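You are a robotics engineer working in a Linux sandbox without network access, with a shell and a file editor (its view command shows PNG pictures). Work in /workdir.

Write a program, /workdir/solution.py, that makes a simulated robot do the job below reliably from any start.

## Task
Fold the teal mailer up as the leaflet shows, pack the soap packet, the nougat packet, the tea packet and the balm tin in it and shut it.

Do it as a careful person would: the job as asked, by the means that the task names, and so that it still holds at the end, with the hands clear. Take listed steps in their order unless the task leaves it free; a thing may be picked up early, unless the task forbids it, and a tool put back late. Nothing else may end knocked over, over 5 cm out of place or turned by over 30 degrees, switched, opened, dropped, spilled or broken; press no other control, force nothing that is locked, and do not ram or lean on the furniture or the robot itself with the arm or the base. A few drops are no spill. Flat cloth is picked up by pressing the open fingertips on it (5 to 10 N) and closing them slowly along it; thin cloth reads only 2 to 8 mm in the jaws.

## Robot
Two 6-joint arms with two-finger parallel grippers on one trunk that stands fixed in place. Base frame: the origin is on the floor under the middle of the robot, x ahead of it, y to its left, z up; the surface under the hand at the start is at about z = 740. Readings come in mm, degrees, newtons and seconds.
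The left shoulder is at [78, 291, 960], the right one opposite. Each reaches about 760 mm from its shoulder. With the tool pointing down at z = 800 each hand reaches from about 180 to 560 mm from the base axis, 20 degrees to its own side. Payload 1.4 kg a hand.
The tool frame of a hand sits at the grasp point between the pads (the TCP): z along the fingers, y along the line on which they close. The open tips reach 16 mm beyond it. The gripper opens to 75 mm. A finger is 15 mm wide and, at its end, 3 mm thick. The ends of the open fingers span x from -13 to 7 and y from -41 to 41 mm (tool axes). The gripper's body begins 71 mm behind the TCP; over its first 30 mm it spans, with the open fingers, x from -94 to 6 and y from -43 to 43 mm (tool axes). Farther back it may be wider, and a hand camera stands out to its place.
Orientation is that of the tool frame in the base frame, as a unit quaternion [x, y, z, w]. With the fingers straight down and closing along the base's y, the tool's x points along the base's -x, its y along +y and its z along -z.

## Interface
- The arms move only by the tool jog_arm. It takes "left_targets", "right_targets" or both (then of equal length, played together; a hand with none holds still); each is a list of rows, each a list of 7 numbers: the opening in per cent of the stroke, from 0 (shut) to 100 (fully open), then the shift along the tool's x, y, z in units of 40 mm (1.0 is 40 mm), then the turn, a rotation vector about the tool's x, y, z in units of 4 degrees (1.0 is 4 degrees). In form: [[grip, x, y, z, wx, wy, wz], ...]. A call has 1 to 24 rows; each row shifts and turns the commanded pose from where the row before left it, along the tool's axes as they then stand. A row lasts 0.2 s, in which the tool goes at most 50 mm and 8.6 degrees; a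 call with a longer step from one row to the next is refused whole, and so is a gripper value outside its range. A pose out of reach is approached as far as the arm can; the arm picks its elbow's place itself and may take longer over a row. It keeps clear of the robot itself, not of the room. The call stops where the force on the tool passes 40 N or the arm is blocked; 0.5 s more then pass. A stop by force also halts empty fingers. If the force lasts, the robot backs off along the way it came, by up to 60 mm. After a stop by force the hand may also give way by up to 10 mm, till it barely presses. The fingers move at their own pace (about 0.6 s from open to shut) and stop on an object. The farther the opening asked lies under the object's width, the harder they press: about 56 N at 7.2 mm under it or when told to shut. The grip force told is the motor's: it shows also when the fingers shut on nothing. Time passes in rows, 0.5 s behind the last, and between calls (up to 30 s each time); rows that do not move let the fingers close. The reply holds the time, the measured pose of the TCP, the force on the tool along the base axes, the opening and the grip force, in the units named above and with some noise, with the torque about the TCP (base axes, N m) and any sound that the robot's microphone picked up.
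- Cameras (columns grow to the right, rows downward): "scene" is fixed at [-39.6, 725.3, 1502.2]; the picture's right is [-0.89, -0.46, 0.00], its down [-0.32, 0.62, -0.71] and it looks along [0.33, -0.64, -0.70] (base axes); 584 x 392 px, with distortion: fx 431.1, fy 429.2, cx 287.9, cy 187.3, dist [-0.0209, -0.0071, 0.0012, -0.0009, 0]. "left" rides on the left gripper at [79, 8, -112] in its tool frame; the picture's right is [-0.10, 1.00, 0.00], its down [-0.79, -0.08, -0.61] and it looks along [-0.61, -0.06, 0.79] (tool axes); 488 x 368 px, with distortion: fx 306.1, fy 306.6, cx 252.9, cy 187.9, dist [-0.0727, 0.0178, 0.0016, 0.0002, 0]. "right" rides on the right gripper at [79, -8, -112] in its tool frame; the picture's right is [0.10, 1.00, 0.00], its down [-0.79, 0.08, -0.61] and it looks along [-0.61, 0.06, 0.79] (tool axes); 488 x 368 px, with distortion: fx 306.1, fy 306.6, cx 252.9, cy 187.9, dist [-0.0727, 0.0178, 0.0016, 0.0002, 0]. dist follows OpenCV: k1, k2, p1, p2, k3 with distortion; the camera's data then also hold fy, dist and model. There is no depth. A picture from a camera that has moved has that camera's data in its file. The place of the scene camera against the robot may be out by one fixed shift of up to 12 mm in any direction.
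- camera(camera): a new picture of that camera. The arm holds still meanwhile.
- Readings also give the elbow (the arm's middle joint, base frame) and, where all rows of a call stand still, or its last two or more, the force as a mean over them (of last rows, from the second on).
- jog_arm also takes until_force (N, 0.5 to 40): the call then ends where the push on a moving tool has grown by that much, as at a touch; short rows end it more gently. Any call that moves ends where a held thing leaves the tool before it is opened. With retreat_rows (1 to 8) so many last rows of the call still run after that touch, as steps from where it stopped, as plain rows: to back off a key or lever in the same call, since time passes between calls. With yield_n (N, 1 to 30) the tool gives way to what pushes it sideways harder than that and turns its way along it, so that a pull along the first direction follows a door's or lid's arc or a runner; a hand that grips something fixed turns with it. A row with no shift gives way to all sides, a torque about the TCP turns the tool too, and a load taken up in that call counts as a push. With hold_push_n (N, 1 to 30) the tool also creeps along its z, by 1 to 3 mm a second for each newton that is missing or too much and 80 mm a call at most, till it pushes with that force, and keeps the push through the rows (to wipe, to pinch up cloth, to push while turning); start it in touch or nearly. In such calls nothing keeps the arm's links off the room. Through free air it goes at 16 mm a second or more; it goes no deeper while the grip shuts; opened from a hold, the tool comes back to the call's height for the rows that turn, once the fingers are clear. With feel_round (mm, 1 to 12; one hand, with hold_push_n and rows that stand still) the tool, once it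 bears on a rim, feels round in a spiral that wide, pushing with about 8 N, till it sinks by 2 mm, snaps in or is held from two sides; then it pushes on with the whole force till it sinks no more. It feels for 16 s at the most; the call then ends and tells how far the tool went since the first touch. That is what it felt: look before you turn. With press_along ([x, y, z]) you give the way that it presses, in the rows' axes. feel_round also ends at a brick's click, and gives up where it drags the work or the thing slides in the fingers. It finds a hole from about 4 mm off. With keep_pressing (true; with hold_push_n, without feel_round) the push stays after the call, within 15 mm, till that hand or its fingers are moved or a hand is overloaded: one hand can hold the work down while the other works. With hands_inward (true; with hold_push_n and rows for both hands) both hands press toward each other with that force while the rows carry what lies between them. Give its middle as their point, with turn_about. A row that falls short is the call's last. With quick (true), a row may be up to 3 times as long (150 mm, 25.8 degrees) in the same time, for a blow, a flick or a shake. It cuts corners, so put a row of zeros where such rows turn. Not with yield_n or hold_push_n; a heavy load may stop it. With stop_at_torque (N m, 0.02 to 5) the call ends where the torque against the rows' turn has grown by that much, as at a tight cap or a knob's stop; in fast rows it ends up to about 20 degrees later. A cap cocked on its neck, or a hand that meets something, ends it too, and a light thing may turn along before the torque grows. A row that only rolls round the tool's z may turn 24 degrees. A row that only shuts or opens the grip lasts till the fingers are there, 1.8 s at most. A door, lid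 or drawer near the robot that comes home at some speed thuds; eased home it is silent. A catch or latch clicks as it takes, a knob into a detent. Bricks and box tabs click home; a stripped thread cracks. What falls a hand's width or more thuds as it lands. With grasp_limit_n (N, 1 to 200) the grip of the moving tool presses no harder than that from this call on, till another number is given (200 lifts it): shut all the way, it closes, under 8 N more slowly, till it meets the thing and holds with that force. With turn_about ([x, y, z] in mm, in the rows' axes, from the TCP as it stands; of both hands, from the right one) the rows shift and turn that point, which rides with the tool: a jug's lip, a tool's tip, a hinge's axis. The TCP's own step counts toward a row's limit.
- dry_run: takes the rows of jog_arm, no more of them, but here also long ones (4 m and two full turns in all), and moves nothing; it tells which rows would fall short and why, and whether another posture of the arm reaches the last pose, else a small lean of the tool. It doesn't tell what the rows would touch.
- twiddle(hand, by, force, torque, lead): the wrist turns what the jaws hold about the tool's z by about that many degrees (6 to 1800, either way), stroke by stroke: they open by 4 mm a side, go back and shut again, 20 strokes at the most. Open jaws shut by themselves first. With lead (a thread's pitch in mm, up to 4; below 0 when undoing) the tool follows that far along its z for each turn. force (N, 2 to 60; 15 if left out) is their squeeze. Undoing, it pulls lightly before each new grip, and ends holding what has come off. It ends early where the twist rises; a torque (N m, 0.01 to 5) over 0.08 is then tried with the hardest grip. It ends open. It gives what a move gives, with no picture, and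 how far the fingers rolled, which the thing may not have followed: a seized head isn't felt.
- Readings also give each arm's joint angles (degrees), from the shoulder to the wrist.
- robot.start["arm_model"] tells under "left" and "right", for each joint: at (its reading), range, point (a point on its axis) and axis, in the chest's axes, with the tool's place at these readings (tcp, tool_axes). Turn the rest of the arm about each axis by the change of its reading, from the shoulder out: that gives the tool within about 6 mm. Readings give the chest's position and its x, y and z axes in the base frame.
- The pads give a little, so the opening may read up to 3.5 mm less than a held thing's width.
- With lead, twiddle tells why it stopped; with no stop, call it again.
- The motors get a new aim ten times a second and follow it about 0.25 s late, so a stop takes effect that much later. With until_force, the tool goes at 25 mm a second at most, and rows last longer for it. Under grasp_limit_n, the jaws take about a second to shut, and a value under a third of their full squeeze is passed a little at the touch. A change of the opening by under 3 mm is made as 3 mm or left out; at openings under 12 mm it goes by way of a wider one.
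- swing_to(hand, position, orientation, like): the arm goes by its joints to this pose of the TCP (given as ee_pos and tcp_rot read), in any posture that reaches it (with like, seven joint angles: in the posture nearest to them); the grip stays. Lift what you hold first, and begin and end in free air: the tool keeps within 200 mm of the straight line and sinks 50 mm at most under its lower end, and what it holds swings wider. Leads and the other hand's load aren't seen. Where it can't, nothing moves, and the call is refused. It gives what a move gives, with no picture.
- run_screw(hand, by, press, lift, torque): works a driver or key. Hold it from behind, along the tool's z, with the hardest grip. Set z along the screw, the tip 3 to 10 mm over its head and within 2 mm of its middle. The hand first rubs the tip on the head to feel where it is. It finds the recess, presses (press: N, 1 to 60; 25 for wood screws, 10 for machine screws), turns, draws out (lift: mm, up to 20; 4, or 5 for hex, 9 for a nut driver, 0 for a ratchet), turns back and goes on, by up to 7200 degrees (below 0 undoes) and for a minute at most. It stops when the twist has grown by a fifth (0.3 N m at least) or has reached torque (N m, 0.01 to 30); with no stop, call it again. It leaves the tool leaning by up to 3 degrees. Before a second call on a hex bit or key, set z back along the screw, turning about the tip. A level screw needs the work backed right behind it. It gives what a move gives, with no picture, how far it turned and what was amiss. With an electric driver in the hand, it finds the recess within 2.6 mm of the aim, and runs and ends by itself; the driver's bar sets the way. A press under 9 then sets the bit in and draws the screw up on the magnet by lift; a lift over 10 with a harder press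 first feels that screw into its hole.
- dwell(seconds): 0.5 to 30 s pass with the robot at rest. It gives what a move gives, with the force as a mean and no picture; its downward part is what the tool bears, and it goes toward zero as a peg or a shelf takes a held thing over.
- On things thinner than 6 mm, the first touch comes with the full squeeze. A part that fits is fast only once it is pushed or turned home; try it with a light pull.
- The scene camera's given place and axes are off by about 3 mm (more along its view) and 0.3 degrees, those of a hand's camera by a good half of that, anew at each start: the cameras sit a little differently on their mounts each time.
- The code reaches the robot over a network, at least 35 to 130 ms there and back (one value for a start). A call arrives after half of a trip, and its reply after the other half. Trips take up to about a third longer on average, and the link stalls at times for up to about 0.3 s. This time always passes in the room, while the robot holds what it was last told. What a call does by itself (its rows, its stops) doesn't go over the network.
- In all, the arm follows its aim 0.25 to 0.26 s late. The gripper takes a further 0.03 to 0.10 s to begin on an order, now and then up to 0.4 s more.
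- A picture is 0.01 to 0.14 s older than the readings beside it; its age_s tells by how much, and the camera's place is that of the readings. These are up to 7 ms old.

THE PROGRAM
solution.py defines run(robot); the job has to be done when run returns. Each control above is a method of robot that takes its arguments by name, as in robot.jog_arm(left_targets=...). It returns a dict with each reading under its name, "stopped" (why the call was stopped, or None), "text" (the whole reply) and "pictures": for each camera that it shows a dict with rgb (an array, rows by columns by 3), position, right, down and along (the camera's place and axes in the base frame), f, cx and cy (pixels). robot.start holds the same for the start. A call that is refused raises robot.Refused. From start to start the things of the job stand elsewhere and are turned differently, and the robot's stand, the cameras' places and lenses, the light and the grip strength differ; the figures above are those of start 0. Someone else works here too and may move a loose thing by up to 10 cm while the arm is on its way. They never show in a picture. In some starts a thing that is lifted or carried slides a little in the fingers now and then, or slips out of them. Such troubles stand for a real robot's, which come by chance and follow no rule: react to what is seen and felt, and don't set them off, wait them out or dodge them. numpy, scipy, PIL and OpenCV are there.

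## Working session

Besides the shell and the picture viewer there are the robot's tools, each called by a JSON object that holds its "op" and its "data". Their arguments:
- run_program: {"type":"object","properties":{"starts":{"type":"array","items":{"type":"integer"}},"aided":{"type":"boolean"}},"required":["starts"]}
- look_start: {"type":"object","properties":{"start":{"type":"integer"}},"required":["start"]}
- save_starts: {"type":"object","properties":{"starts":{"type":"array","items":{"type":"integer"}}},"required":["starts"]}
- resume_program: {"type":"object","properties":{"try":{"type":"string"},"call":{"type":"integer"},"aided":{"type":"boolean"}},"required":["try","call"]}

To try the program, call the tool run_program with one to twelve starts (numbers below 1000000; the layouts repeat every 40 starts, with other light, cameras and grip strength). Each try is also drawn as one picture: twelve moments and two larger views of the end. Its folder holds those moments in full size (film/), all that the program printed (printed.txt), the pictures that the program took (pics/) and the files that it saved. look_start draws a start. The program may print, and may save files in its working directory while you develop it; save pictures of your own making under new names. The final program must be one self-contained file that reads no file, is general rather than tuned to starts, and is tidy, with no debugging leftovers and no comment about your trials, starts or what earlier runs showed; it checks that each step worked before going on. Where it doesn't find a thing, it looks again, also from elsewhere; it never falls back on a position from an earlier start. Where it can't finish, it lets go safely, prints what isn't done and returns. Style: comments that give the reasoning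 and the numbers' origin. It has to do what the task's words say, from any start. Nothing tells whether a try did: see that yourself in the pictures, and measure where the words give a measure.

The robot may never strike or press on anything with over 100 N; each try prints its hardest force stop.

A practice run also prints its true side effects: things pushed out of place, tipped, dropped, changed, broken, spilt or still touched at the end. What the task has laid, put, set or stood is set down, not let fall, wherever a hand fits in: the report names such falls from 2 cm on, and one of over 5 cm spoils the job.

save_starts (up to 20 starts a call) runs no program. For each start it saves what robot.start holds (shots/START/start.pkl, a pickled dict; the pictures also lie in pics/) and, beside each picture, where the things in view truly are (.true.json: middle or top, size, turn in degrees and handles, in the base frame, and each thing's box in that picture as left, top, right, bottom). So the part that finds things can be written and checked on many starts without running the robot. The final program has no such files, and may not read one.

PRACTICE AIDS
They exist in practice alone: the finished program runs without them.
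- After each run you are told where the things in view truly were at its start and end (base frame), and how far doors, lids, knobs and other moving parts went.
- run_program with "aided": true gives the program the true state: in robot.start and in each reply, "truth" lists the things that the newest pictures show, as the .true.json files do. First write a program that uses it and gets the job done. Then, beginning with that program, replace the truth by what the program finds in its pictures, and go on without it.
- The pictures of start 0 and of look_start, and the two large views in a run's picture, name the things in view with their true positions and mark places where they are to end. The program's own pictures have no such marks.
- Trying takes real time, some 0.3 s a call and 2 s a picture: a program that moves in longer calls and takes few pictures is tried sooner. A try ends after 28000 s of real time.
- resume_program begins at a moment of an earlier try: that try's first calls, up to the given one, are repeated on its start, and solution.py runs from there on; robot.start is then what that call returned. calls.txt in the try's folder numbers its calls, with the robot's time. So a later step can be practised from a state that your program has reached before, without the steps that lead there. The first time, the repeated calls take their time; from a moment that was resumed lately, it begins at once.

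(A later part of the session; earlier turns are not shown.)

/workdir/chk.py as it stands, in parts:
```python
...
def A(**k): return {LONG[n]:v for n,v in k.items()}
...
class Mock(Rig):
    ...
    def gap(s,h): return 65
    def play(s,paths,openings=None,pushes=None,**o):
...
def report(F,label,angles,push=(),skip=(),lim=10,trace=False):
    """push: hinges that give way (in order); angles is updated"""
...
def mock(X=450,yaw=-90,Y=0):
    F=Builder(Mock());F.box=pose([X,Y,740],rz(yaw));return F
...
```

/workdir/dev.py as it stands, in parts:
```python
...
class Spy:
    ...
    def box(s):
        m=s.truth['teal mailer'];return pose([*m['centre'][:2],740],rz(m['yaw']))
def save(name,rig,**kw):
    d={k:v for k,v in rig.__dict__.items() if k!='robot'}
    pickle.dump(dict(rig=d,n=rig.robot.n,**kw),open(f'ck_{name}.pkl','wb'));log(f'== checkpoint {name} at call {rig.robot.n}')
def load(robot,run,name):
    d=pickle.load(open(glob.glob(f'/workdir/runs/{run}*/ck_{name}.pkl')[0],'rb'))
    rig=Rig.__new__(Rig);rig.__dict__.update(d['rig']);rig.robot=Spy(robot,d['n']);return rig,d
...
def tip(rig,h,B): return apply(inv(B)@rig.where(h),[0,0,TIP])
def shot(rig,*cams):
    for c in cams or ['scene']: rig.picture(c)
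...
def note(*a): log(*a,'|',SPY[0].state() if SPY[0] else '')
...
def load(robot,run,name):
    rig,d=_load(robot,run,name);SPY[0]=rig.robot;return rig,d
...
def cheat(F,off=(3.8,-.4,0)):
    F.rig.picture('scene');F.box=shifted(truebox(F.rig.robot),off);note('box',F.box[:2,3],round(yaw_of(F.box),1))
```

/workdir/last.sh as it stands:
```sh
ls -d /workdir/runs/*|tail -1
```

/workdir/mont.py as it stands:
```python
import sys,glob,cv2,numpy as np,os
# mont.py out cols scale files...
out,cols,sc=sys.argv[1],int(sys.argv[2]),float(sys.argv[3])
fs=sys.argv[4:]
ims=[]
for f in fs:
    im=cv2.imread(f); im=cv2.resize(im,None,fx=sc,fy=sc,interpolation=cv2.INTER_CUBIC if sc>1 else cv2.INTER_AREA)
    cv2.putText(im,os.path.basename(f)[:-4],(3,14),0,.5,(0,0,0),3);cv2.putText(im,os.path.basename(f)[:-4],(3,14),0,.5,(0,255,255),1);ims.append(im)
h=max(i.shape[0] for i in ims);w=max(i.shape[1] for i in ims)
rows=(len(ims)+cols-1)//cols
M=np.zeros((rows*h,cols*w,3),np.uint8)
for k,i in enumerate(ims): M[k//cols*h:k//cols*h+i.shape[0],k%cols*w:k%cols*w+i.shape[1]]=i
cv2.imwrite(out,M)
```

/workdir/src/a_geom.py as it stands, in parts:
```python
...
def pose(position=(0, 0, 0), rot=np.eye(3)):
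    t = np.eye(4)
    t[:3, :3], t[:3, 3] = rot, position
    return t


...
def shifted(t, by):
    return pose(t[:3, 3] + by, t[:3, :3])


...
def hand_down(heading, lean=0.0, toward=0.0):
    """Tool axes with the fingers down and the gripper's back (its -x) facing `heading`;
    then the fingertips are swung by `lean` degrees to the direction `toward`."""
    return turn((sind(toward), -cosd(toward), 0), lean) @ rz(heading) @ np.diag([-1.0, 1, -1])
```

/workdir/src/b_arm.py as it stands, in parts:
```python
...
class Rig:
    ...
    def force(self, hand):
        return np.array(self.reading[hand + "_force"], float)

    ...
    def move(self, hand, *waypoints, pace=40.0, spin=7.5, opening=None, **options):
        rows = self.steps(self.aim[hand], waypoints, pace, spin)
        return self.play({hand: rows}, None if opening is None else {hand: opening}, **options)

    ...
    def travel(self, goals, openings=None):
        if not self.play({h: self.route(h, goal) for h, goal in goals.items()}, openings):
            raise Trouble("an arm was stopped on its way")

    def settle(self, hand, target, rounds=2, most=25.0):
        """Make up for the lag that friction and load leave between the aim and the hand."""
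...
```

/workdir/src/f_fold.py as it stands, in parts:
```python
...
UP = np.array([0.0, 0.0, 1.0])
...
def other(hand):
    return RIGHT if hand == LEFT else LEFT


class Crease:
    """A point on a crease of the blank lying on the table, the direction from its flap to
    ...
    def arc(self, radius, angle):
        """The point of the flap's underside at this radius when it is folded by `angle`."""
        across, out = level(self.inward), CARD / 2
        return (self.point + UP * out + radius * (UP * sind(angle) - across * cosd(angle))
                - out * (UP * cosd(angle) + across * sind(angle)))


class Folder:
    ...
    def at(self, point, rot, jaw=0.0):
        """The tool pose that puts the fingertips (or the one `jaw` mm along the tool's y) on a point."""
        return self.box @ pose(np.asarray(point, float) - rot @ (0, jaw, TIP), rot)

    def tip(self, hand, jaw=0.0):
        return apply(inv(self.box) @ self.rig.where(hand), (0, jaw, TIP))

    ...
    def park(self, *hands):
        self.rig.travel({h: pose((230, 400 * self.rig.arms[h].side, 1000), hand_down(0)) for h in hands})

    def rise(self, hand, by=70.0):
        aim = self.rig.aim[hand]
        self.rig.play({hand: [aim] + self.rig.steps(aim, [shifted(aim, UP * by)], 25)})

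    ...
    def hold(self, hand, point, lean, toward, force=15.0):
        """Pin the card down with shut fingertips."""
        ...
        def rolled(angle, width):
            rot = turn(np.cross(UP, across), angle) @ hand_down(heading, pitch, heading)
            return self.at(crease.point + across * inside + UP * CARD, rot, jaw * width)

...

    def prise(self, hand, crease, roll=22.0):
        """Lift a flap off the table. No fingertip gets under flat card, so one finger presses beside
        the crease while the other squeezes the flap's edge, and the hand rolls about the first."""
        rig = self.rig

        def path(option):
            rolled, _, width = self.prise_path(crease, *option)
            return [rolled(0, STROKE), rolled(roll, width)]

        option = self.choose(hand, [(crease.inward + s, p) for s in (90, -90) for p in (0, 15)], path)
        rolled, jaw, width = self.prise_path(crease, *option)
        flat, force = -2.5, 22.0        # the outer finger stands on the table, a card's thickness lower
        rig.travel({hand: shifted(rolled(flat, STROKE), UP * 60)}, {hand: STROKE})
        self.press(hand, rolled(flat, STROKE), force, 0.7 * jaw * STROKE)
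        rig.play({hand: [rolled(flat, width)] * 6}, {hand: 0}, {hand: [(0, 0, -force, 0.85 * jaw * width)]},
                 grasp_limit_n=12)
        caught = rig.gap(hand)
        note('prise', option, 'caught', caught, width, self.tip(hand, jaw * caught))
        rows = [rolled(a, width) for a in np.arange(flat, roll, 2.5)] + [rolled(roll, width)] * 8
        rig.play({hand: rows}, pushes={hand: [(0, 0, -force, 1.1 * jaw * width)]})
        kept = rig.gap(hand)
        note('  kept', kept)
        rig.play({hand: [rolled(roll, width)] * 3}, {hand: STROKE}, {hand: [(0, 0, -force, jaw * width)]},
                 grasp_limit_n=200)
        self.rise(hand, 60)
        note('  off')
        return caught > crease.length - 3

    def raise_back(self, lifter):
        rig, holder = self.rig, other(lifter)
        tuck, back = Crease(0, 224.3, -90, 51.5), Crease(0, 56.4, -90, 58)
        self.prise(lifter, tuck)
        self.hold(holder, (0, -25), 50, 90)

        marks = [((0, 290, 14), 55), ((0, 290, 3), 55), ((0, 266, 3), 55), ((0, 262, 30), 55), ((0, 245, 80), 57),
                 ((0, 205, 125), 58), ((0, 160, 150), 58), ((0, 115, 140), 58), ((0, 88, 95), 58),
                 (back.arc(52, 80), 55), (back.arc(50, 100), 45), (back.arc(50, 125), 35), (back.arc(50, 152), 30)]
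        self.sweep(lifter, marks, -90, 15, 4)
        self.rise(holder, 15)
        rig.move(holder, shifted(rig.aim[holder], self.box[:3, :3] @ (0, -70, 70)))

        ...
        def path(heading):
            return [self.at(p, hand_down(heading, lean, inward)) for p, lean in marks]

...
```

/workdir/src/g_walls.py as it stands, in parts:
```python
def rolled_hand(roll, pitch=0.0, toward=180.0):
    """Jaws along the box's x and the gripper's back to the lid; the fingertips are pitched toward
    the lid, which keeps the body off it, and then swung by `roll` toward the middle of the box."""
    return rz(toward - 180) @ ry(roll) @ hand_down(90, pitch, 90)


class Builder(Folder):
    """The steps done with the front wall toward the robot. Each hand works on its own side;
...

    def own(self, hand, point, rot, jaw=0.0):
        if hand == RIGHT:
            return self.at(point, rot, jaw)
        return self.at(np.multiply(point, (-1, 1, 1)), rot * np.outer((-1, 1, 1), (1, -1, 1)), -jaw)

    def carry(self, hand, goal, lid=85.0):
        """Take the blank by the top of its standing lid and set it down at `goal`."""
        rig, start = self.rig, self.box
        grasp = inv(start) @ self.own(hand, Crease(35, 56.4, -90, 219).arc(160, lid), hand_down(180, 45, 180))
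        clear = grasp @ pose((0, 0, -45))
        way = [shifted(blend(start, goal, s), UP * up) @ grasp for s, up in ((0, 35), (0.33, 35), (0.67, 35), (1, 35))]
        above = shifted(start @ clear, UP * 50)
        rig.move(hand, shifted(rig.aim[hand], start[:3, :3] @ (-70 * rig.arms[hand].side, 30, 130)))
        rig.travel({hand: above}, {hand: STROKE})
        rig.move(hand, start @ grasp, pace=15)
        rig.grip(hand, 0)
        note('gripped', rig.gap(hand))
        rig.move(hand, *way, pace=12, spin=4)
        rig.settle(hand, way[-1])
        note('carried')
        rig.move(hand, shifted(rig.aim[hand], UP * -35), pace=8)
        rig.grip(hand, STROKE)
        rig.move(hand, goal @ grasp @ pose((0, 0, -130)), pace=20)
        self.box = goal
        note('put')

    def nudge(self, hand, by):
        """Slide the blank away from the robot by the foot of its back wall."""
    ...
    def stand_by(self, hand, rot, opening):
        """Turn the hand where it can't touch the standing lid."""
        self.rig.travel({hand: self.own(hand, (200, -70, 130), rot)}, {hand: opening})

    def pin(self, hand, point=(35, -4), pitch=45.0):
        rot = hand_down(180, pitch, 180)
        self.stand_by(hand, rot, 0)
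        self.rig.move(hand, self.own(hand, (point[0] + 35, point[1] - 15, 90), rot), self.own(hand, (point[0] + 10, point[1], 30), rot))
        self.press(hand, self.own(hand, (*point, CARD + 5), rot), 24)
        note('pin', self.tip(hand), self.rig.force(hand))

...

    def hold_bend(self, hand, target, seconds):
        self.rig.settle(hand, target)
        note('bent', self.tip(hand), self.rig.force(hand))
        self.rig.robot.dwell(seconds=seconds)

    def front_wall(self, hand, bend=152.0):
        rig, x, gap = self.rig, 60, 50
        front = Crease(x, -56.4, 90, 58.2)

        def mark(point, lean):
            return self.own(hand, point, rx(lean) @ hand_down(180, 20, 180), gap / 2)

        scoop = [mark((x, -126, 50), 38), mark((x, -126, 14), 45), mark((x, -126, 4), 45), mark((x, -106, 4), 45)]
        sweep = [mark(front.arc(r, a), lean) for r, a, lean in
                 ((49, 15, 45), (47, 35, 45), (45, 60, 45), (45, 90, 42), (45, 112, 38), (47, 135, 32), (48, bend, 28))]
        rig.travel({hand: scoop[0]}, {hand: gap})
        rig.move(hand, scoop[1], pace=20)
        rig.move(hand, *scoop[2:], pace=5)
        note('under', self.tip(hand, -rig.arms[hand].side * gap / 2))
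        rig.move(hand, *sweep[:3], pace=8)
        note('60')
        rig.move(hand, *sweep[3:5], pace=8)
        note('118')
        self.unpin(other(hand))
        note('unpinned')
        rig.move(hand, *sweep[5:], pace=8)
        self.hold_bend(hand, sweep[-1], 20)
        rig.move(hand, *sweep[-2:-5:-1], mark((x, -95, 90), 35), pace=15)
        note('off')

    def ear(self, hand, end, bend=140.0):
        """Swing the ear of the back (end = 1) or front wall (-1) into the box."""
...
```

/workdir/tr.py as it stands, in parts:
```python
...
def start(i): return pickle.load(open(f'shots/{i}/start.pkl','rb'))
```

```bash
cd /workdir; cat $(sh last.sh)/log.txt
```

```text
prise (0, 15) caught 64.4 67.44 [-59.5 -53.8  -0.1] | #80 box 449,2,742 y-90 t0 B=77 lbe=-8
  kept 54.2 | #81 box 449,2,741 y-90 t0 F=24 B=77 lbe=-8
  off | #83 box 449,2,741 y-90 t0 F=6 B=77 lbe=-8
pin [ 44.1 -11.1  -0.6] [-1.9 -1.4 24.5] | #87 box 449,2,741 y-90 t0 F=6 B=77 rbe=-8
under [ -60.6 -110.4    4. ] | #90 box 449,2,741 y-90 t0 F=7 B=77 rbe=-8
60 | #91 box 451,2,741 y-91 t0 F=20 B=77 rbe=-8
118 | #92 box 466,2,741 y-99 t0 F=21 B=77 rbe=-8
unpinned | #94 box 487,-12,749 y-108 t8 F=10 rbe=-8
bent [-60.2   6.8  37. ] [-2.2  0.6  0.7] | #96 box 521,-26,749 y-109 t7 F=10 rbe=-8
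off | #98 box 520,-25,741 y-109 t0 F=10 T=8 rbe=-8
box [523.8 -25.6] -109.1 | #100 box 520,-25,741 y-109 t0 B=78 T=8 rbe=-8
== checkpoint front at call 100
pin [46.  -8.3 -2.7] [-1.2  0.2 23.2] | #103 box 520,-25,741 y-109 t0 F=10 B=78 rbe=-8
ine 110, in ear
    rig.travel({hand: shifted(poses[0], UP * 50)}, {hand: 0})
    ~~~~~~~~~~^^^^^^^^^^^^^^^^^^^^^^^^^^^^^^^^^^^^^^^^^^^^^^^
  File "/workdir/src/b_arm.py", line 219, in travel
    if not self.play({h: self.route(h, goal) for h, goal in goals.items()}, openings):
                         ~~~~~~~~~~^^^^^^^^^
  File "/workdir/src/b_arm.py", line 209, in route
    raise Trouble(f"the {hand} arm can't reach where it has to go")
dev.Trouble: the left arm can't reach where it has to go

wall 85
```

```bash
cd /workdir; cat > solution.py <<'EOF'
import sys; sys.path.insert(0,'/workdir')
from dev import *
@guarded
def run(robot):
    rig,d=load(robot,'030','turned');spy=rig.robot;F=Builder(rig);F.box=d['B']
    F.prise(LEFT,Crease(-55,-56.4,90,58.2));F.stand_by(LEFT,hand_down(180),75);F.pin(RIGHT);save('pinned',rig,B=F.box)
    hand=LEFT;x,gap=60,50;front = Crease(x, -56.4, 90, 58.2)
    def mark(point, lean): return F.own(hand, point, rx(lean) @ hand_down(180, 20, 180), gap / 2)
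    scoop = [mark((x, -126, 50), 38), mark((x, -126, 14), 45), mark((x, -126, 4), 45), mark((x, -106, 4), 45)]
    rig.travel({hand: scoop[0]}, {hand: gap});rig.move(hand, scoop[1], pace=20);rig.move(hand, *scoop[2:], pace=5);shot(rig,LEFT)
    for r,a in((49,10),(49,20),(47,30),(47,40),(45,50),(45,60)):
        rig.move(hand,mark(front.arc(r,a),45),pace=8);shot(rig,LEFT)
        note(front.arc(r,a),F.tip(hand,-25),F.box[:3,:3].T@rig.force(hand))
EOF
```

```text
(no output)
```

{"op": "resume_program", "data": {"try": "030_start8", "call": 77, "aided": true}}

```text
start 8: the program ran to its end; ended at 182 s after 26 calls; force stops 1, the hardest at 40 N; side effects: welcome mailer is still touched; picture: runs/032_start8/film.png
truly, at the start (base frame, mm): teal mailer middle [376.0, -87.0, 741.0], turned -10.0 degrees; soap packet middle [225.0, 265.0, 751.0], turned -72.0 degrees; teal mailer inside top [376.0, -83.0, 743.0], turned -10.0 degrees; nougat packet middle [215.0, 170.0, 750.0], turned 69.0 degrees; tea packet middle [242.0, -246.0, 751.0], turned 179.0 degrees; balm tin middle [375.0, -298.0, 751.0], turned 119.0 degrees; teal mailer left lid wing middle [299.0, 100.0, 741.0], turned to 0.0 degrees (shut 90.0, open 0.0); teal mailer lid middle [405.0, 80.0, 741.0], turned to -0.0 degrees (shut 90.0, open 0.0); teal mailer left back ear middle [273.0, 17.0, 741.0], turned to 0.0 degrees (shut 90.0, open 0.0); teal mailer tuck flap middle [419.0, 159.0, 741.0], turned to -0.0 degrees (shut 90.0, open 0.0); teal mailer back wall middle [391.0, -2.0, 741.0], turned to -0.0 degrees (shut 90.0, open 0.0); teal mailer left outer wall middle [250.0, -64.0, 741.0], turned to -0.0 degrees (shut 90.0, open 0.0); teal mailer left front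 ear middle [243.0, -148.0, 741.0], turned to -0.0 degrees (shut 90.0, open 0.0); teal mailer left wall top middle [218.0, -59.0, 741.0], turned to 0.0 degrees (shut 90.0, open 0.0); teal mailer front wall middle [361.0, -171.0, 741.0], turned to 0.0 degrees (shut 90.0, open 0.0); teal mailer left inner wall middle [187.0, -53.0, 741.0], turned to 0.0 degrees (shut 90.0, open 0.0)
truly, at the end (base frame, mm): teal mailer middle [455.0, 3.0, 741.0], turned -94.0 degrees; soap packet middle [225.0, 265.0, 751.0], turned -72.0 degrees; teal mailer inside top [459.0, 3.0, 743.0], turned -94.0 degrees; nougat packet middle [215.0, 170.0, 750.0], turned 69.0 degrees; tea packet middle [242.0, -246.0, 751.0], turned 179.0 degrees; balm tin middle [375.0, -298.0, 751.0], turned 119.0 degrees; teal mailer right outer wall middle [446.0, -124.0, 742.0], turned to 0.0 degrees (shut 90.0, open 0.0); teal mailer front wall middle [371.0, 9.0, 746.0], turned to 9.5 degrees (shut 90.0, open 0.0); teal mailer left front ear middle [380.0, 129.0, 746.0], turned to 0.1 degrees (shut 90.0, open 0.0); teal mailer back wall middle [518.0, -1.0, 770.0], turned to 77.2 degrees (shut 90.0, open 0.0); teal mailer right back ear middle [512.0, -121.0, 768.0], turned to -7.5 degrees (shut 90.0, open 0.0); teal mailer right front ear middle [363.0, -110.0, 746.0], turned to 0.8 degrees (shut 90.0, open 0.0); teal mailer right wall top middle [444.0, -156.0, 742.0], turned to 0.0 degrees (shut 90.0, open 0.0); teal mailer left outer wall middle [465.0, 130.0, 742.0], turned to 0.0 degrees (shut 90.0, open 0.0); teal mailer right inner wall middle [442.0, -188.0, 742.0], turned to 0.0 degrees (shut 90.0, open 0.0); teal mailer lid middle [536.0, -3.0, 852.0], turned to 0.6 degrees (shut 90.0,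 open 0.0)
truly, parts that move: teal mailer left lid wing turns from 90 (shut) to 0 (open) degrees: 0 at the start, 0 to 0.1 on the way, 0.1 at the end; teal mailer lid turns from 90 (shut) to 0 (open) degrees: -0 at the start, -0 to 0.6 on the way, 0.6 at the end; teal mailer left back ear turns from 90 (shut) to 0 (open) degrees: 0 at the start, -7.5 to 0 on the way, -7.5 at the end; teal mailer tuck flap turns from 90 (shut) to 0 (open) degrees: -0 at the start, -0 to 7.7 on the way, 7.7 at the end; teal mailer back wall turns from 90 (shut) to 0 (open) degrees: -0 at the start, -0 to 77.2 on the way, 77.2 at the end; teal mailer left outer wall turns from 90 (shut) to 0 (open) degrees: -0 at the start, -0 to -0 on the way, 0 at the end; teal mailer left front ear turns from 90 (shut) to 0 (open) degrees: -0 at the start, -0 to 0.1 on the way, 0.1 at the end; teal mailer left wall top turns from 90 (shut) to 0 (open) degrees: 0 at the start, 0 to 0 on the way, -0 at the end
```

```bash
cd /workdir; R=$(sh last.sh); tail -9 $R/log.txt; python mont.py v/a.png 2 1.3 $(ls $R/pics/*left.png | sed -n '1p;3p;5p;7p')
```

```text
== checkpoint pinned at call 87
   #90 stopped: stopped in row 6 (left hand): the force on the tool passed its limit at 40 N (the readings are from after the stop); the commanded pose is now the measured one
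[  60.  -104.9    8.5] [ -60.  -109.8    5.8] [ 0.8 -0.8  1.5] | #93 box 451,2,742 y-91 t0 F=7 B=77 rbe=-8
[  60.  -103.    16.8] [ -61.4 -108.7   10.1] [-0.2 -0.1 -2.6] | #95 box 451,2,742 y-91 t0 F=11 B=77 rbe=-8
[ 60.  -97.9  23.7] [ -64.  -107.8   15.2] [ 1.6  0.  -5.2] | #97 box 452,3,742 y-92 t0 F=12 B=77 rbe=-8
[ 60.  -93.4  30.6] [-59.8 -95.9  28.4] [-1.2 -0.  -1.2] | #99 box 455,3,741 y-94 t0 F=10 B=77 rbe=-8
[ 60.  -86.5  35. ] [-61.2 -88.4  32.5] [-0.4 -0.3 -1.4] | #101 box 455,3,741 y-94 t0 F=10 B=77 rbe=-8
[ 60.  -80.2  39.7] [-60.9 -81.8  38.4] [-2.2 -3.5  0.5] | #103 box 455,3,741 y-94 t0 F=10 B=77 rbe=-8
wall 38
```

View /workdir/v/a.png

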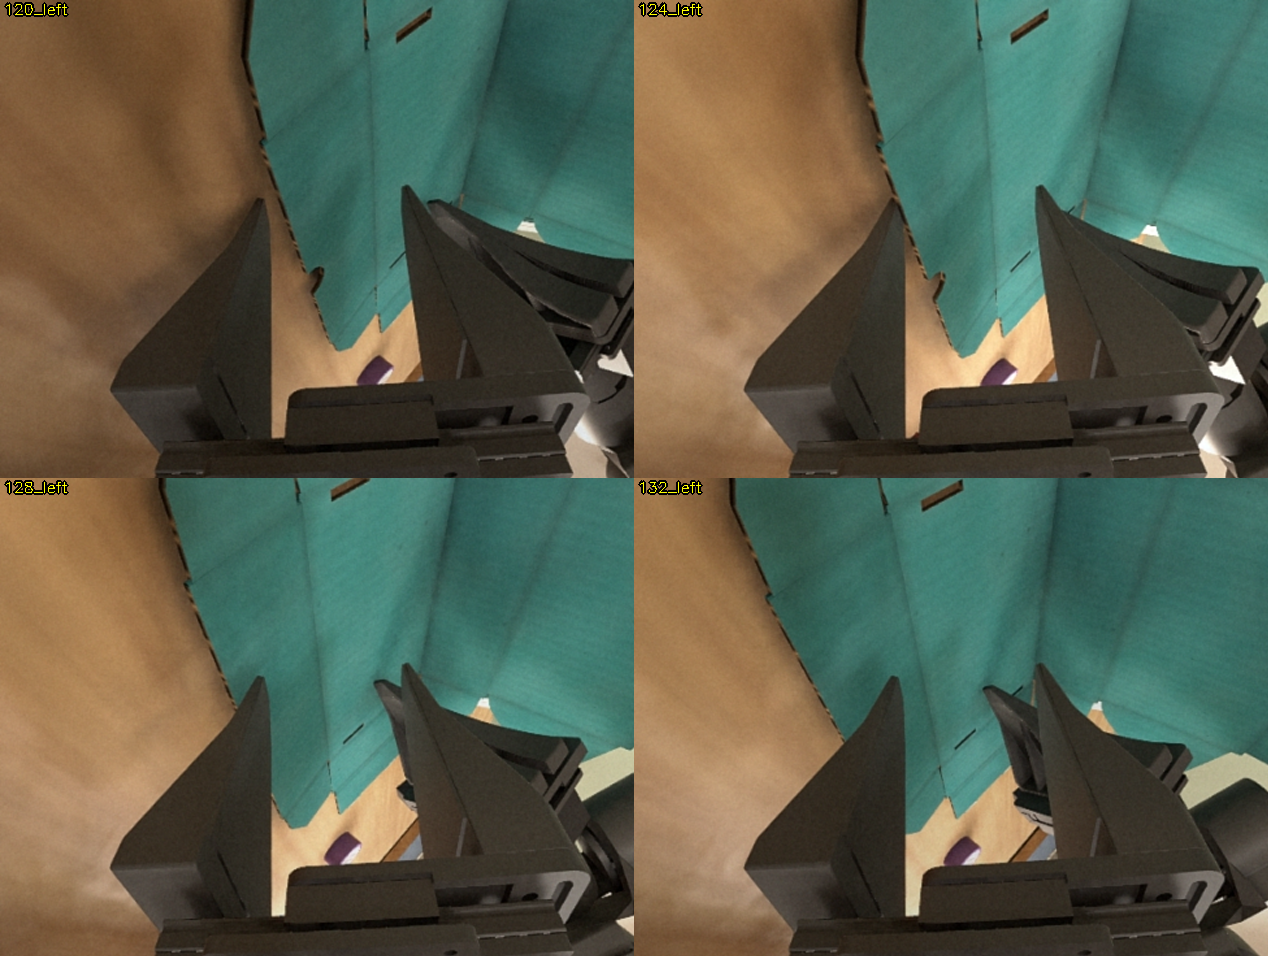

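```bash
cd /workdir; python - <<'EOF'
s=open('src/f_fold.py').read()
s=s.replace("def prise(self, hand, crease, roll=22.0):","def prise(self, hand, crease, roll=45.0, pitches=(0, 15)):")
s=s.replace("for p in (0, 15)], path)","for p in pitches], path)")
s=s.replace("""        rig.play({hand: rows}, pushes={hand: [(0, 0, -force, 1.1 * jaw * width)]})
""","""        for k in range(0,len(rows),5):
            rig.play({hand: rows[k:k+5]}, pushes={hand: [(0, 0, -force, 1.1 * jaw * width)]})
            note('  roll',k,rig.gap(hand),self.tip(hand,jaw*rig.gap(hand)),self.tip(hand,-jaw*rig.gap(hand)),self.box[:3,:3].T@rig.force(hand))
""")
open('src/f_fold.py','w').write(s)
EOF
cat > t2.py <<'EOF'
from chk import *
a=A(B=84,T=10)
for x,roll,p in[(-80,35,25),(-80,40,30),(-80,45,35)]:
    F=mock(455);F.stand_by(LEFT,hand_down(180),75);F.rig.rec=[];F.prise(LEFT,Crease(x,-56.4,90,58.2),roll,(p,));report(F,'front',a,skip=['F'])
for y,roll,p in[(-10,45,25),(-20,45,20),(-20,50,25)]:
    F=mock(455);F.stand_by(LEFT,hand_down(90),75);F.rig.rec=[];F.prise(LEFT,Crease(-163,y,0,55.8),roll,(p,));report(F,'inner',A(B=84,F=85,lfe=85,lbe=85),skip=['li','lo','lt'])
EOF
python t2.py
cat > solution.py <<'EOF'
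import sys; sys.path.insert(0,'/workdir')
from dev import *
@guarded
def run(robot):
    rig,d=load(robot,'030','turned');spy=rig.robot;F=Builder(rig);F.box=d['B']
    F.prise(LEFT,Crease(-80,-56.4,90,58.2),40,(30,));F.stand_by(LEFT,hand_down(90),75);shot(rig,LEFT);note('')
    F.prise(LEFT,Crease(-163,-20,0,55.8),45,(25,));F.stand_by(LEFT,hand_down(90),75);shot(rig,LEFT);note('')
EOF
```

```text
front: n=53 m=1 arm=(397, 'back', 'g+', 5) L.lo:tip=8@46 L.lfe:tip=5@17 L.lfe:fin=7@17 L.T:wrist=0@36 L.lid:wrist=0@38 L.lw:wrist=0@37 L.lo:fin=5@46Traceback (most recent call last):
  File "/workdir/t2.py", line 4, in <module>
    F=mock(455);F.stand_by(LEFT,hand_down(180),75);F.rig.rec=[];F.prise(LEFT,Crease(x,-56.4,90,58.2),roll,(p,));report(F,'front',a,skip=['F'])
                                                                ~~~~~~~^^^^^^^^^^^^^^^^^^^^^^^^^^^^^^^^^^^^^^^^
  File "/workdir/src/f_fold.py", line 111, in prise
    self.rise(hand, 60)
    ~~~~~~~~~^^^^^^^^^^
  File "/workdir/src/f_fold.py", line 54, in rise
    self.rig.play({hand: [aim] + self.rig.steps(aim, [shifted(aim, UP * by)], 25)})
    ~~~~~~~~~~~~~^^^^^^^^^^^^^^^^^^^^^^^^^^^^^^^^^^^^^^^^^^^^^^^^^^^^^^^^^^^^^^^^^^
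  File "/workdir/chk.py", line 99, in play
    raise Trouble(f'{h} cant reach row {k}/{n} {apply(p[k-1],(0,0,16))} {ARMS[h].posture(p[k-1])}')
dev.Trouble: left cant reach row 3/4 [382.   80.  804.7] None
```

```bash
cd /workdir; cat > t2.py <<'EOF'
from chk import *
for X in (400,455):
 for y,roll,p in[(-10,45,25),(-20,45,20),(-20,45,35),(-10,35,25)]:
    F=mock(X);F.stand_by(LEFT,hand_down(90),75);F.rig.rec=[]
    try: F.prise(LEFT,Crease(-163,y,0,55.8),roll,(p,));report(F,f'inner {X} {y} {roll} {p}',A(B=84,F=85,lfe=85,lbe=85),skip=['li','lo','lt'])
    except Trouble as e: print(X,y,roll,p,e)
for X in (320,376,400):
  for p in (15,30):
    F=mock(X,0,-70)
    try: F.prise(RIGHT,Crease(-40,-56.4,90,58.2),45,(p,));report(F,f'front {X} {p}',A(),skip=['F'])
    except Trouble as e: print(X,p,e)
EOF
python t2.py
```

```text
inner 400 -10 45 25: n=58 m=35 arm=(333, 'wrist', 'g+', 57) L.lfe:rail=0@40 L.F:rail=0@43 L.lfe:fin=0@51 L.F:fin=5@51 L.lbe:fin=0@51
inner 400 -20 45 20: n=57 m=28 arm=(331, 'wrist', 'g+', 56) L.F:rail=0@42 L.lfe:rail=0@41 L.lfe:fin=0@50 L.F:fin=2@50 L.lbe:fin=0@50
400 -20 45 35 left cant reach row 9/11 [380.  189.9 741.4] [ 22.1  21.8 145.1 -22.1 100.6  19.7]
inner 400 -10 35 25: n=54 m=38 arm=(358, 'wrist', 'g+', 53) L.lfe:rail=2@39 L.F:rail=6@39 L.F:fin=6@47 L.lfe:fin=0@47 L.lbe:fin=0@47
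inner 455 -10 45 25: n=58 m=34 arm=(348, 'wrist', 'g+', 57) L.lfe:rail=0@40 L.F:rail=0@43 L.lfe:fin=0@51 L.F:fin=5@51 L.lbe:fin=0@51
inner 455 -20 45 20: n=57 m=26 arm=(347, 'wrist', 'g+', 56) L.F:rail=0@42 L.lfe:rail=0@41 L.lfe:fin=0@50 L.F:fin=2@50 L.lbe:fin=0@50
inner 455 -20 45 35: n=61 m=33 arm=(343, 'wrist', 'g+', 60) L.F:rail=0@43 L.lfe:rail=0@43 L.lfe:fin=0@54 L.F:fin=0@54 L.lbe:fin=8@54
inner 455 -10 35 25: n=54 m=34 arm=(374, 'wrist', 'g+', 53) L.lfe:rail=2@39 L.F:rail=6@39 L.F:fin=6@47 L.lfe:fin=0@47 L.lbe:fin=0@47
320 15 the right arm can't reach the mailer there
320 30 the right arm can't reach the mailer there
376 15 right cant reach row 9/11 [ 336.  -154.6  741.4] [ 26.9  24.3 130.6   9.2  94.6  26.6]
376 30 right cant reach row 6/11 [ 336.  -154.6  741.4] [ 31.7  19.1 145.4 -13.1 103.4  29.1]
front 400 15: n=61 m=13 arm=(289, 'g-', 'wrist', 60)
400 30 right cant reach row 8/11 [ 360.  -154.6  741.4] [ 29.1  21.9 140.5 -11.6 102.2  26.8]
```

```bash
cd /workdir; cat > solution.py <<'EOF'
import sys; sys.path.insert(0,'/workdir')
from dev import *
@guarded
def run(robot):
    rig,d=load(robot,'030','turned');spy=rig.robot;F=Builder(rig);F.box=d['B']
    F.stand_by(LEFT,hand_down(90),75)
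    F.prise(LEFT,Crease(-163,-10,0,55.8),45,(22,));shot(rig,LEFT);F.stand_by(LEFT,hand_down(90),75);note('')
EOF
```

```text
(no output)
```

{"op": "resume_program", "data": {"try": "030_start8", "call": 77, "aided": true}}

```text
start 8: the program ran to its end; ended at 172 s after 14 calls; force stops 0; side effects: none; picture: runs/033_start8/film.png
truly, at the start (base frame, mm): teal mailer middle [376.0, -87.0, 741.0], turned -10.0 degrees; soap packet middle [225.0, 265.0, 751.0], turned -72.0 degrees; teal mailer inside top [376.0, -83.0, 743.0], turned -10.0 degrees; nougat packet middle [215.0, 170.0, 750.0], turned 69.0 degrees; tea packet middle [242.0, -246.0, 751.0], turned 179.0 degrees; balm tin middle [375.0, -298.0, 751.0], turned 119.0 degrees; teal mailer left lid wing middle [299.0, 100.0, 741.0], turned to 0.0 degrees (shut 90.0, open 0.0); teal mailer lid middle [405.0, 80.0, 741.0], turned to -0.0 degrees (shut 90.0, open 0.0); teal mailer left back ear middle [273.0, 17.0, 741.0], turned to 0.0 degrees (shut 90.0, open 0.0); teal mailer tuck flap middle [419.0, 159.0, 741.0], turned to -0.0 degrees (shut 90.0, open 0.0); teal mailer back wall middle [391.0, -2.0, 741.0], turned to -0.0 degrees (shut 90.0, open 0.0); teal mailer left outer wall middle [250.0, -64.0, 741.0], turned to -0.0 degrees (shut 90.0, open 0.0); teal mailer left front ear middle [243.0, -148.0, 741.0], turned to -0.0 degrees (shut 90.0, open 0.0); teal mailer left wall top middle [218.0, -59.0, 741.0], turned to 0.0 degrees (shut 90.0, open 0.0); teal mailer front wall middle [361.0, -171.0, 741.0], turned to 0.0 degrees (shut 90.0, open 0.0); teal mailer left inner wall middle [187.0, -53.0, 741.0], turned to 0.0 degrees (shut 90.0, open 0.0)
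truly, at the end (base frame, mm): teal mailer middle [447.0, 0.0, 742.0], turned -90.0 degrees; soap packet middle [225.0, 265.0, 751.0], turned -72.0 degrees; teal mailer inside top [451.0, 0.0, 743.0], turned -90.0 degrees; nougat packet middle [215.0, 170.0, 750.0], turned 69.0 degrees; tea packet middle [242.0, -246.0, 751.0], turned 179.0 degrees; balm tin middle [375.0, -298.0, 751.0], turned 119.0 degrees; teal mailer left inner wall middle [448.0, 189.0, 754.0], turned to 21.8 degrees (shut 90.0, open 0.0); teal mailer left wall top middle [448.0, 159.0, 742.0], turned to 1.2 degrees (shut 90.0, open 0.0); teal mailer left front ear middle [364.0, 120.0, 742.0], turned to 0.1 degrees (shut 90.0, open 0.0); teal mailer left outer wall middle [448.0, 127.0, 742.0], turned to 0.5 degrees (shut 90.0, open 0.0); teal mailer left lid wing middle [528.0, 108.0, 853.0], turned to 0.1 degrees (shut 90.0, open 0.0); teal mailer left back ear middle [513.0, 119.0, 768.0], turned to -7.5 degrees (shut 90.0, open 0.0); teal mailer front wall middle [362.0, 0.0, 742.0], turned to 0.2 degrees (shut 90.0, open 0.0); teal mailer lid middle [528.0, -1.0, 852.0], turned to 0.7 degrees (shut 90.0, open 0.0); teal mailer tuck flap middle [541.0, -1.0, 931.0], turned to 7.7 degrees (shut 90.0, open 0.0); teal mailer back wall middle [510.0, -1.0, 770.0], turned to 77.6 degrees (shut 90.0, open 0.0)
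truly, parts that move: teal mailer left lid wing turns from 90 (shut) to 0 (open) degrees: 0 at the start, 0 to 0.1 on the way, 0.1 at the end; teal mailer lid turns from 90 (shut) to 0 (open) degrees: -0 at the start, -0 to 0.7 on the way, 0.7 at the end; teal mailer left back ear turns from 90 (shut) to 0 (open) degrees: 0 at the start, -7.5 to 0 on the way, -7.5 at the end; teal mailer tuck flap turns from 90 (shut) to 0 (open) degrees: -0 at the start, -0 to 7.7 on the way, 7.7 at the end; teal mailer back wall turns from 90 (shut) to 0 (open) degrees: -0 at the start, -0 to 77.6 on the way, 77.6 at the end; teal mailer left outer wall turns from 90 (shut) to 0 (open) degrees: -0 at the start, -0.1 to 0.5 on the way, 0.5 at the end; teal mailer left front ear turns from 90 (shut) to 0 (open) degrees: -0 at the start, -0 to 0.1 on the way, 0.1 at the end; teal mailer left wall top turns from 90 (shut) to 0 (open) degrees: 0 at the start, -0.1 to 11.6 on the way, 1.2 at the end
```

```bash
cd /workdir; R=$(sh last.sh); cat $R/log.txt
```

```text
prise (90, 22) caught 64.4 66.36 [-157.8  -14.9   -0.5] | #81 box 450,5,742 y-90 t0 B=77 T=8 lbe=-8
  roll 0 64.0 [-156.7  -14.7    0.3] [-220.1  -14.2    9. ] [-1.9 -1.4 19.6] | #82 box 450,5,742 y-90 t0 B=77 T=8 lbe=-8 lt=5 li=5
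  roll 5 60.5 [-157.2  -13.2    1.2] [-214.   -12.7   22.1] [-1.2 -0.  20.3] | #83 box 450,5,742 y-90 t0 B=77 T=8 lbe=-8 lt=12 li=13
  roll 10 57.3 [-157.5  -12.7    0.6] [-205.8  -12.3   31.4] [-0.6  0.2 20.2] | #84 box 450,5,742 y-90 t0 B=77 T=8 lbe=-8 lt=6 li=32
  roll 15 51.1 [-159.3  -12.5    1.2] [-195.6  -12.1   37.1] [ 1.2  4.7 18.9] | #85 box 450,2,742 y-90 t0 B=77 T=8 lbe=-8 li=48
  roll 20 51.1 [-159.4  -12.5    0.9] [-195.7  -12.2   36.9] [ 0.5  1.8 19.6] | #86 box 450,2,742 y-90 t0 B=77 T=8 lbe=-8 li=48
  roll 25 51.1 [-159.4  -12.5    0.9] [-195.7  -12.2   36.9] [-0.2  1.4 19.9] | #87 box 450,2,742 y-90 t0 B=77 T=8 lbe=-8 li=48
  kept 51.1 | #87 box 450,2,742 y-90 t0 B=77 T=8 lbe=-8 li=48
  off | #89 box 447,0,742 y-90 t0 B=78 T=8 lbe=-8 li=22
 | #91 box 447,0,742 y-90 t0 B=78 T=8 lbe=-8 li=22
wall 28
```

```bash
cd /workdir; python - <<'EOF'
s=open('src/f_fold.py').read()
i=s.index("        rows = [rolled(a, width) for a in np.arange(flat, roll, 2.5)]");j=s.index("    def raise_back")
s=s[:i]+'''        # The pressing finger slides about 10 mm toward the crease as the flap comes up.
        rows = [rolled(a, width - a / 4) for a in np.arange(flat, roll, 2.5)] + [rolled(roll, width - roll / 4)] * 8
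        rig.play({hand: rows}, pushes={hand: [(0, 0, -force, 1.1 * jaw * width)]})
        note('  kept', rig.gap(hand))
        rig.play({hand: [rolled(roll, width)] * 3}, {hand: width + 3},
                 {hand: [(0, 0, -f, jaw * width) for f in (force, force / 2, 0)]}, grasp_limit_n=200)
        rig.move(hand, shifted(rolled(roll * 0.8, width), UP * 25), shifted(rolled(roll / 3, width), UP * 75), pace=20)
        note('  off')
        return caught > crease.length - 3

    def hold_bend(self, hand, target, seconds):
        self.rig.settle(hand, target)
        note('bent', self.tip(hand), self.rig.force(hand))
        self.rig.robot.dwell(seconds=seconds)

    def back_wall(self, hand, bend=158.0):
        rig, holder = self.rig, other(hand)
        back = Crease(0, 56.4, -90, 58)

        def mark(point, lean):
            return self.own(hand, point, hand_down(180, lean, -90))

        self.hold(holder, (0, -25), 50, 90, 20)
        scoop = [mark((0, 292, 64), 55), mark((0, 292, 14), 55), mark((0, 290, 4), 55), mark((0, 262, 4), 55)]
        lift = [mark((0, y, z), 57) for y, z in ((258, 30), (245, 80), (205, 125), (160, 150), (115, 140), (88, 95))]
        sweep = [mark(back.arc(50, a), lean) for a, lean in ((80, 55), (100, 47), (125, 38), (140, 33), (bend, 30))]
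        rig.travel({hand: scoop[0]}, {hand: 0})
        rig.move(hand, scoop[1], pace=20)
        rig.move(hand, *scoop[2:], pace=5)
        note('under', self.tip(hand))
        rig.move(hand, *lift, *sweep[:3], pace=12)
        note('125')
        self.rise(holder, 15)
        rig.move(holder, shifted(rig.aim[holder], self.box[:3, :3] @ (0, -170, 70)))
        rig.move(hand, *sweep[3:], pace=8)
        self.hold_bend(hand, sweep[-1], 20)
        rig.move(hand, *sweep[-2::-1], mark((0, 110, 75), 55), mark((70, 135, 205), 55), pace=15)
        note('off')
'''
s=s.replace('''    def tip(self''','''    def own(self, hand, point, rot, jaw=0.0):
        """The same for figures given for the right hand, mirrored across the box for the left."""
        if hand == RIGHT:
            return self.at(point, rot, jaw)
        return self.at(np.multiply(point, (-1, 1, 1)), rot * np.outer((-1, 1, 1), (1, -1, 1)), -jaw)

    def tip(self''')
open('src/f_fold.py','w').write(s)
s=open('src/g_walls.py').read()
i=s.index("    def own(");j=s.index("    def carry");s=s[:i]+s[j:]
i=s.index("    def hold_bend(");j=s.index("    def front_wall");s=s[:i]+s[j:]
s=s.replace("""        rig.move(hand, shifted(rig.aim[hand], start[:3, :3] @ (-70 * rig.arms[hand].side, 30, 130)))\n""","")
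s=s.replace("""mark((x, -126, 14), 45), mark((x, -126, 4), 45), mark((x, -106, 4), 45)]""","""mark((x, -126, 16), 45), mark((x, -122, 6), 45), mark((x, -100, 6), 45)]""")
s=s.replace("((49, 15, 45), (47, 35, 45), (45, 60, 45),","((44, 20, 45), (44, 40, 45), (44, 62, 45),")
s=s.replace("hand_down(180, 20, 180), gap / 2)","hand_down(180, 15, 180), gap / 2)").replace("self.rig, 60, 50","self.rig, 68, 50")
open('src/g_walls.py','w').write(s)
EOF
cat > t2.py <<'EOF'
from chk import *
F=mock(376,-10,-87);a=A()
F.prise(RIGHT,Crease(30,-56.4,90,58.2));report(F,'pf',a,skip=['F']);a=A(F=21);F.park(RIGHT)
F.prise(LEFT,Crease(0,224.3,-90,51.5),35);report(F,'pt',a,skip=['T','lid']);a=A(F=21,T=15)
F.back_wall(LEFT);report(F,'back',a,skip=['T','lid','B']);a=A(F=21,T=15,B=88)
F.park(RIGHT);report(F,'park',a)
F.carry(LEFT,pose([425,0,740],rz(-90)));B=F.box;F.box=pose([376,-87,740],rz(-10));rec=F.rig.rec
n=[i for i,r in enumerate(rec) if r[3][LEFT]==0 and i>5][0];F.rig.rec=rec[:n];report(F,'to grasp',a);F.box=B
F.nudge(LEFT,35);report(F,'nudge',a)
F.pin(RIGHT);report(F,'pin',a)
F.front_wall(LEFT);report(F,'front',a,['F']);a.update(A(F=85))
EOF
python t2.py
cat > solution.py <<'EOF'
import sys; sys.path.insert(0,'/workdir')
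from dev import *
@guarded
def run(robot):
    rig,d=load(robot,'025','cal');spy=rig.robot;F=Builder(rig);F.box=d['B']
    F.prise(RIGHT,Crease(30,-56.4,90,58.2));F.park(RIGHT)
    F.prise(LEFT,Crease(0,224.3,-90,51.5),35);cheat(F);save('prised',rig,B=F.box)
    F.back_wall(LEFT);F.park(RIGHT);cheat(F);save('back',rig,B=F.box)
    F.carry(LEFT,pose([425,0,740],rz(-90)),85);F.nudge(LEFT,35);note('nudged');cheat(F);save('turned',rig,B=F.box)
    F.pin(RIGHT);F.front_wall(LEFT)
    F.stand_by(LEFT,rolled_hand(52,0,160),0);cheat(F);save('front',rig,B=F.box)
    F.pin(RIGHT);F.ear(LEFT,1);F.ear(LEFT,-1);F.stand_by(LEFT,hand_down(150,20,150),0);cheat(F);shot(rig,LEFT);save('ears',rig,B=F.box)
EOF
```

```text
pf: n=62 m=13 arm=(336, 'g-', 'wrist', 56)
pt: n=68 m=8 arm=(350, 'wrist', 'g+', 62)
back: n=115 m=12 arm=(44, 'f-', 'f+', 84)
park: n=8 m=8 arm=(354, 'f-', 'f+', 0)
to grasp: n=20 m=35 arm=(249, 'wrist', 'fore', 13)
nudge: n=41 m=12 arm=(253, 'wrist', 'rail', 33) L.B:tip=0@29 L.B:fin=5@29
pin: n=32 m=9 arm=(163, 'g+', 'back', 22) R.T:wrist=7@22
front: n=54 m=29 arm=(38, 'g+', 'back', 28) F->181 R.F:rail=8@24 R.rfe:rail=8@24 R.F:fin=0@27 R.rfe:fin=4@27 R.T:rail=8@32
```

{"op": "resume_program", "data": {"try": "025_start8", "call": 41, "aided": true}}

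```text
start 8: the program ran to its end; ended at 172 s after 44 calls; force stops 0; side effects: none; picture: runs/034_start8/film.png
truly, at the start (base frame, mm): teal mailer middle [376.0, -87.0, 741.0], turned -10.0 degrees; soap packet middle [225.0, 265.0, 751.0], turned -72.0 degrees; teal mailer inside top [376.0, -83.0, 743.0], turned -10.0 degrees; nougat packet middle [215.0, 170.0, 750.0], turned 69.0 degrees; tea packet middle [242.0, -246.0, 751.0], turned 179.0 degrees; balm tin middle [375.0, -298.0, 751.0], turned 119.0 degrees; teal mailer left lid wing middle [299.0, 100.0, 741.0], turned to 0.0 degrees (shut 90.0, open 0.0); teal mailer lid middle [405.0, 80.0, 741.0], turned to -0.0 degrees (shut 90.0, open 0.0); teal mailer left back ear middle [273.0, 17.0, 741.0], turned to 0.0 degrees (shut 90.0, open 0.0); teal mailer tuck flap middle [419.0, 159.0, 741.0], turned to -0.0 degrees (shut 90.0, open 0.0); teal mailer back wall middle [391.0, -2.0, 741.0], turned to -0.0 degrees (shut 90.0, open 0.0); teal mailer left outer wall middle [250.0, -64.0, 741.0], turned to -0.0 degrees (shut 90.0, open 0.0); teal mailer left front ear middle [243.0, -148.0, 741.0], turned to -0.0 degrees (shut 90.0, open 0.0); teal mailer left wall top middle [218.0, -59.0, 741.0], turned to 0.0 degrees (shut 90.0, open 0.0); teal mailer front wall middle [361.0, -171.0, 741.0], turned to 0.0 degrees (shut 90.0, open 0.0); teal mailer left inner wall middle [187.0, -53.0, 741.0], turned to 0.0 degrees (shut 90.0, open 0.0)
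truly, at the end (base frame, mm): teal mailer middle [374.0, -288.0, 753.0], turned -14.0 degrees; soap packet middle [225.0, 265.0, 751.0], turned -72.0 degrees; teal mailer inside top [375.0, -283.0, 754.0], turned -14.0 degrees; nougat packet middle [215.0, 170.0, 750.0], turned 69.0 degrees; tea packet middle [233.0, -326.0, 751.0], turned 162.0 degrees; balm tin middle [370.0, -371.0, 751.0], turned 81.0 degrees; teal mailer left front ear middle [239.0, -334.0, 780.0], turned to 0.1 degrees (shut 90.0, open 0.0); teal mailer front wall middle [355.0, -364.0, 781.0], turned to 21.9 degrees (shut 90.0, open 0.0); teal mailer left outer wall middle [251.0, -256.0, 753.0], turned to 0.2 degrees (shut 90.0, open 0.0); teal mailer left wall top middle [219.0, -248.0, 754.0], turned to -0.0 degrees (shut 90.0, open 0.0); teal mailer left inner wall middle [189.0, -240.0, 754.0], turned to -0.0 degrees (shut 90.0, open 0.0); teal mailer tuck flap middle [423.0, -96.0, 870.0], turned to 17.6 degrees (shut 90.0, open 0.0); teal mailer left back ear middle [277.0, -184.0, 759.0], turned to 0.0 degrees (shut 90.0, open 0.0); teal mailer right front ear middle [471.0, -393.0, 780.0], turned to 0.0 degrees (shut 90.0, open 0.0); teal mailer left lid wing middle [304.0, -122.0, 814.0], turned to 0.1 degrees (shut 90.0, open 0.0); teal mailer back wall middle [393.0, -212.0, 760.0], turned to 51.0 degrees (shut 90.0, open 0.0)
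truly, parts that move: teal mailer left lid wing turns from 90 (shut) to 0 (open) degrees: 0 at the start, 0 to 0.1 on the way, 0.1 at the end; teal mailer lid turns from 90 (shut) to 0 (open) degrees: -0 at the start, -0 to 10.6 on the way, 0.8 at the end; teal mailer left back ear turns from 90 (shut) to 0 (open) degrees: 0 at the start, 0 to 0 on the way, 0 at the end; teal mailer tuck flap turns from 90 (shut) to 0 (open) degrees: -0 at the start, -0 to 38.8 on the way, 17.6 at the end; teal mailer back wall turns from 90 (shut) to 0 (open) degrees: -0 at the start, -0 to 111.8 on the way, 51 at the end; teal mailer left outer wall turns from 90 (shut) to 0 (open) degrees: -0 at the start, -0 to 0.2 on the way, 0.2 at the end; teal mailer left front ear turns from 90 (shut) to 0 (open) degrees: -0 at the start, -0 to 0.1 on the way, 0.1 at the end; teal mailer left wall top turns from 90 (shut) to 0 (open) degrees: 0 at the start, 0 to 0 on the way, -0 at the end
```

```bash
cd /workdir; R=$(sh last.sh); cat $R/log.txt
```

```text
prise (0, 15) caught 60.1 67.44 [ 29.5 -56.3   0.8] | #44 box 376,-88,742 y-10 t0 
  kept 53.4 | #46 box 376,-88,741 y-10 t0 F=48
  off | #48 box 375,-87,742 y-10 t0 F=22
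prise (0, 15) caught 61.2 64.425 [ -4.5 216.7  -0.6] | #52 box 376,-84,742 y-10 t0 
  kept 48.0 | #53 box 376,-84,742 y-10 t0 T=39
  off | #55 box 375,-91,742 y-10 t0 T=15
box [378.9 -91.3] -10.0 | #56 box 375,-91,742 y-10 t0 T=15
== checkpoint prised at call 56
hold [  0.6 -30.1  -2.4] [-0.3  0.1 19.6] | #58 box 375,-91,741 y-10 t0 F=22 T=15
under [ -1.2 265.3  -0.1] | #61 box 375,-91,741 y-10 t0 F=22 T=15
125 | #63 box 375,-91,741 y-10 t0 F=22 B=112 T=18
bent [ 0.  10.1 21.6] [-1.2  2.9  0.1] | #67 box 349,-188,745 y-15 t4 F=22 B=64 T=18
off | #69 box 349,-187,745 y-15 t4 F=22 B=52 T=18
box [ 353.  -187.7] -15.4 | #71 box 349,-187,745 y-15 t4 F=22 B=52 T=18
== checkpoint back at call 71
gripped 0.0 | #74 box 349,-187,745 y-15 t4 F=22 B=52 T=18
carried | #76 box 349,-187,745 y-15 t4 F=22 B=52 T=18
put | #79 box 349,-187,745 y-15 t4 F=22 B=52 T=18
nudged | #84 box 374,-288,753 y-14 t12 F=22 B=51 T=18
box [ 378.1 -288. ] -14.3 | #85 box 374,-288,753 y-14 t12 F=22 B=51 T=18
== checkpoint turned at call 85
self.own(hand, (200, -70, 130), rot)}, {hand: opening})
    ~~~~~~~~~~~~~~~^^^^^^^^^^^^^^^^^^^^^^^^^^^^^^^^^^^^^^^^^^^^^^^^^^^^^^^^^^^^^^^
  File "/workdir/src/b_arm.py", line 219, in travel
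    if not self.play({h: self.route(h, goal) for h, goal in goals.items()}, openings):
                         ~~~~~~~~~~^^^^^^^^^
  File "/workdir/src/b_arm.py", line 209, in route
    raise Trouble(f"the {hand} arm can't reach where it has to go")
dev.Trouble: the right arm can't reach where it has to go

wall 122
```

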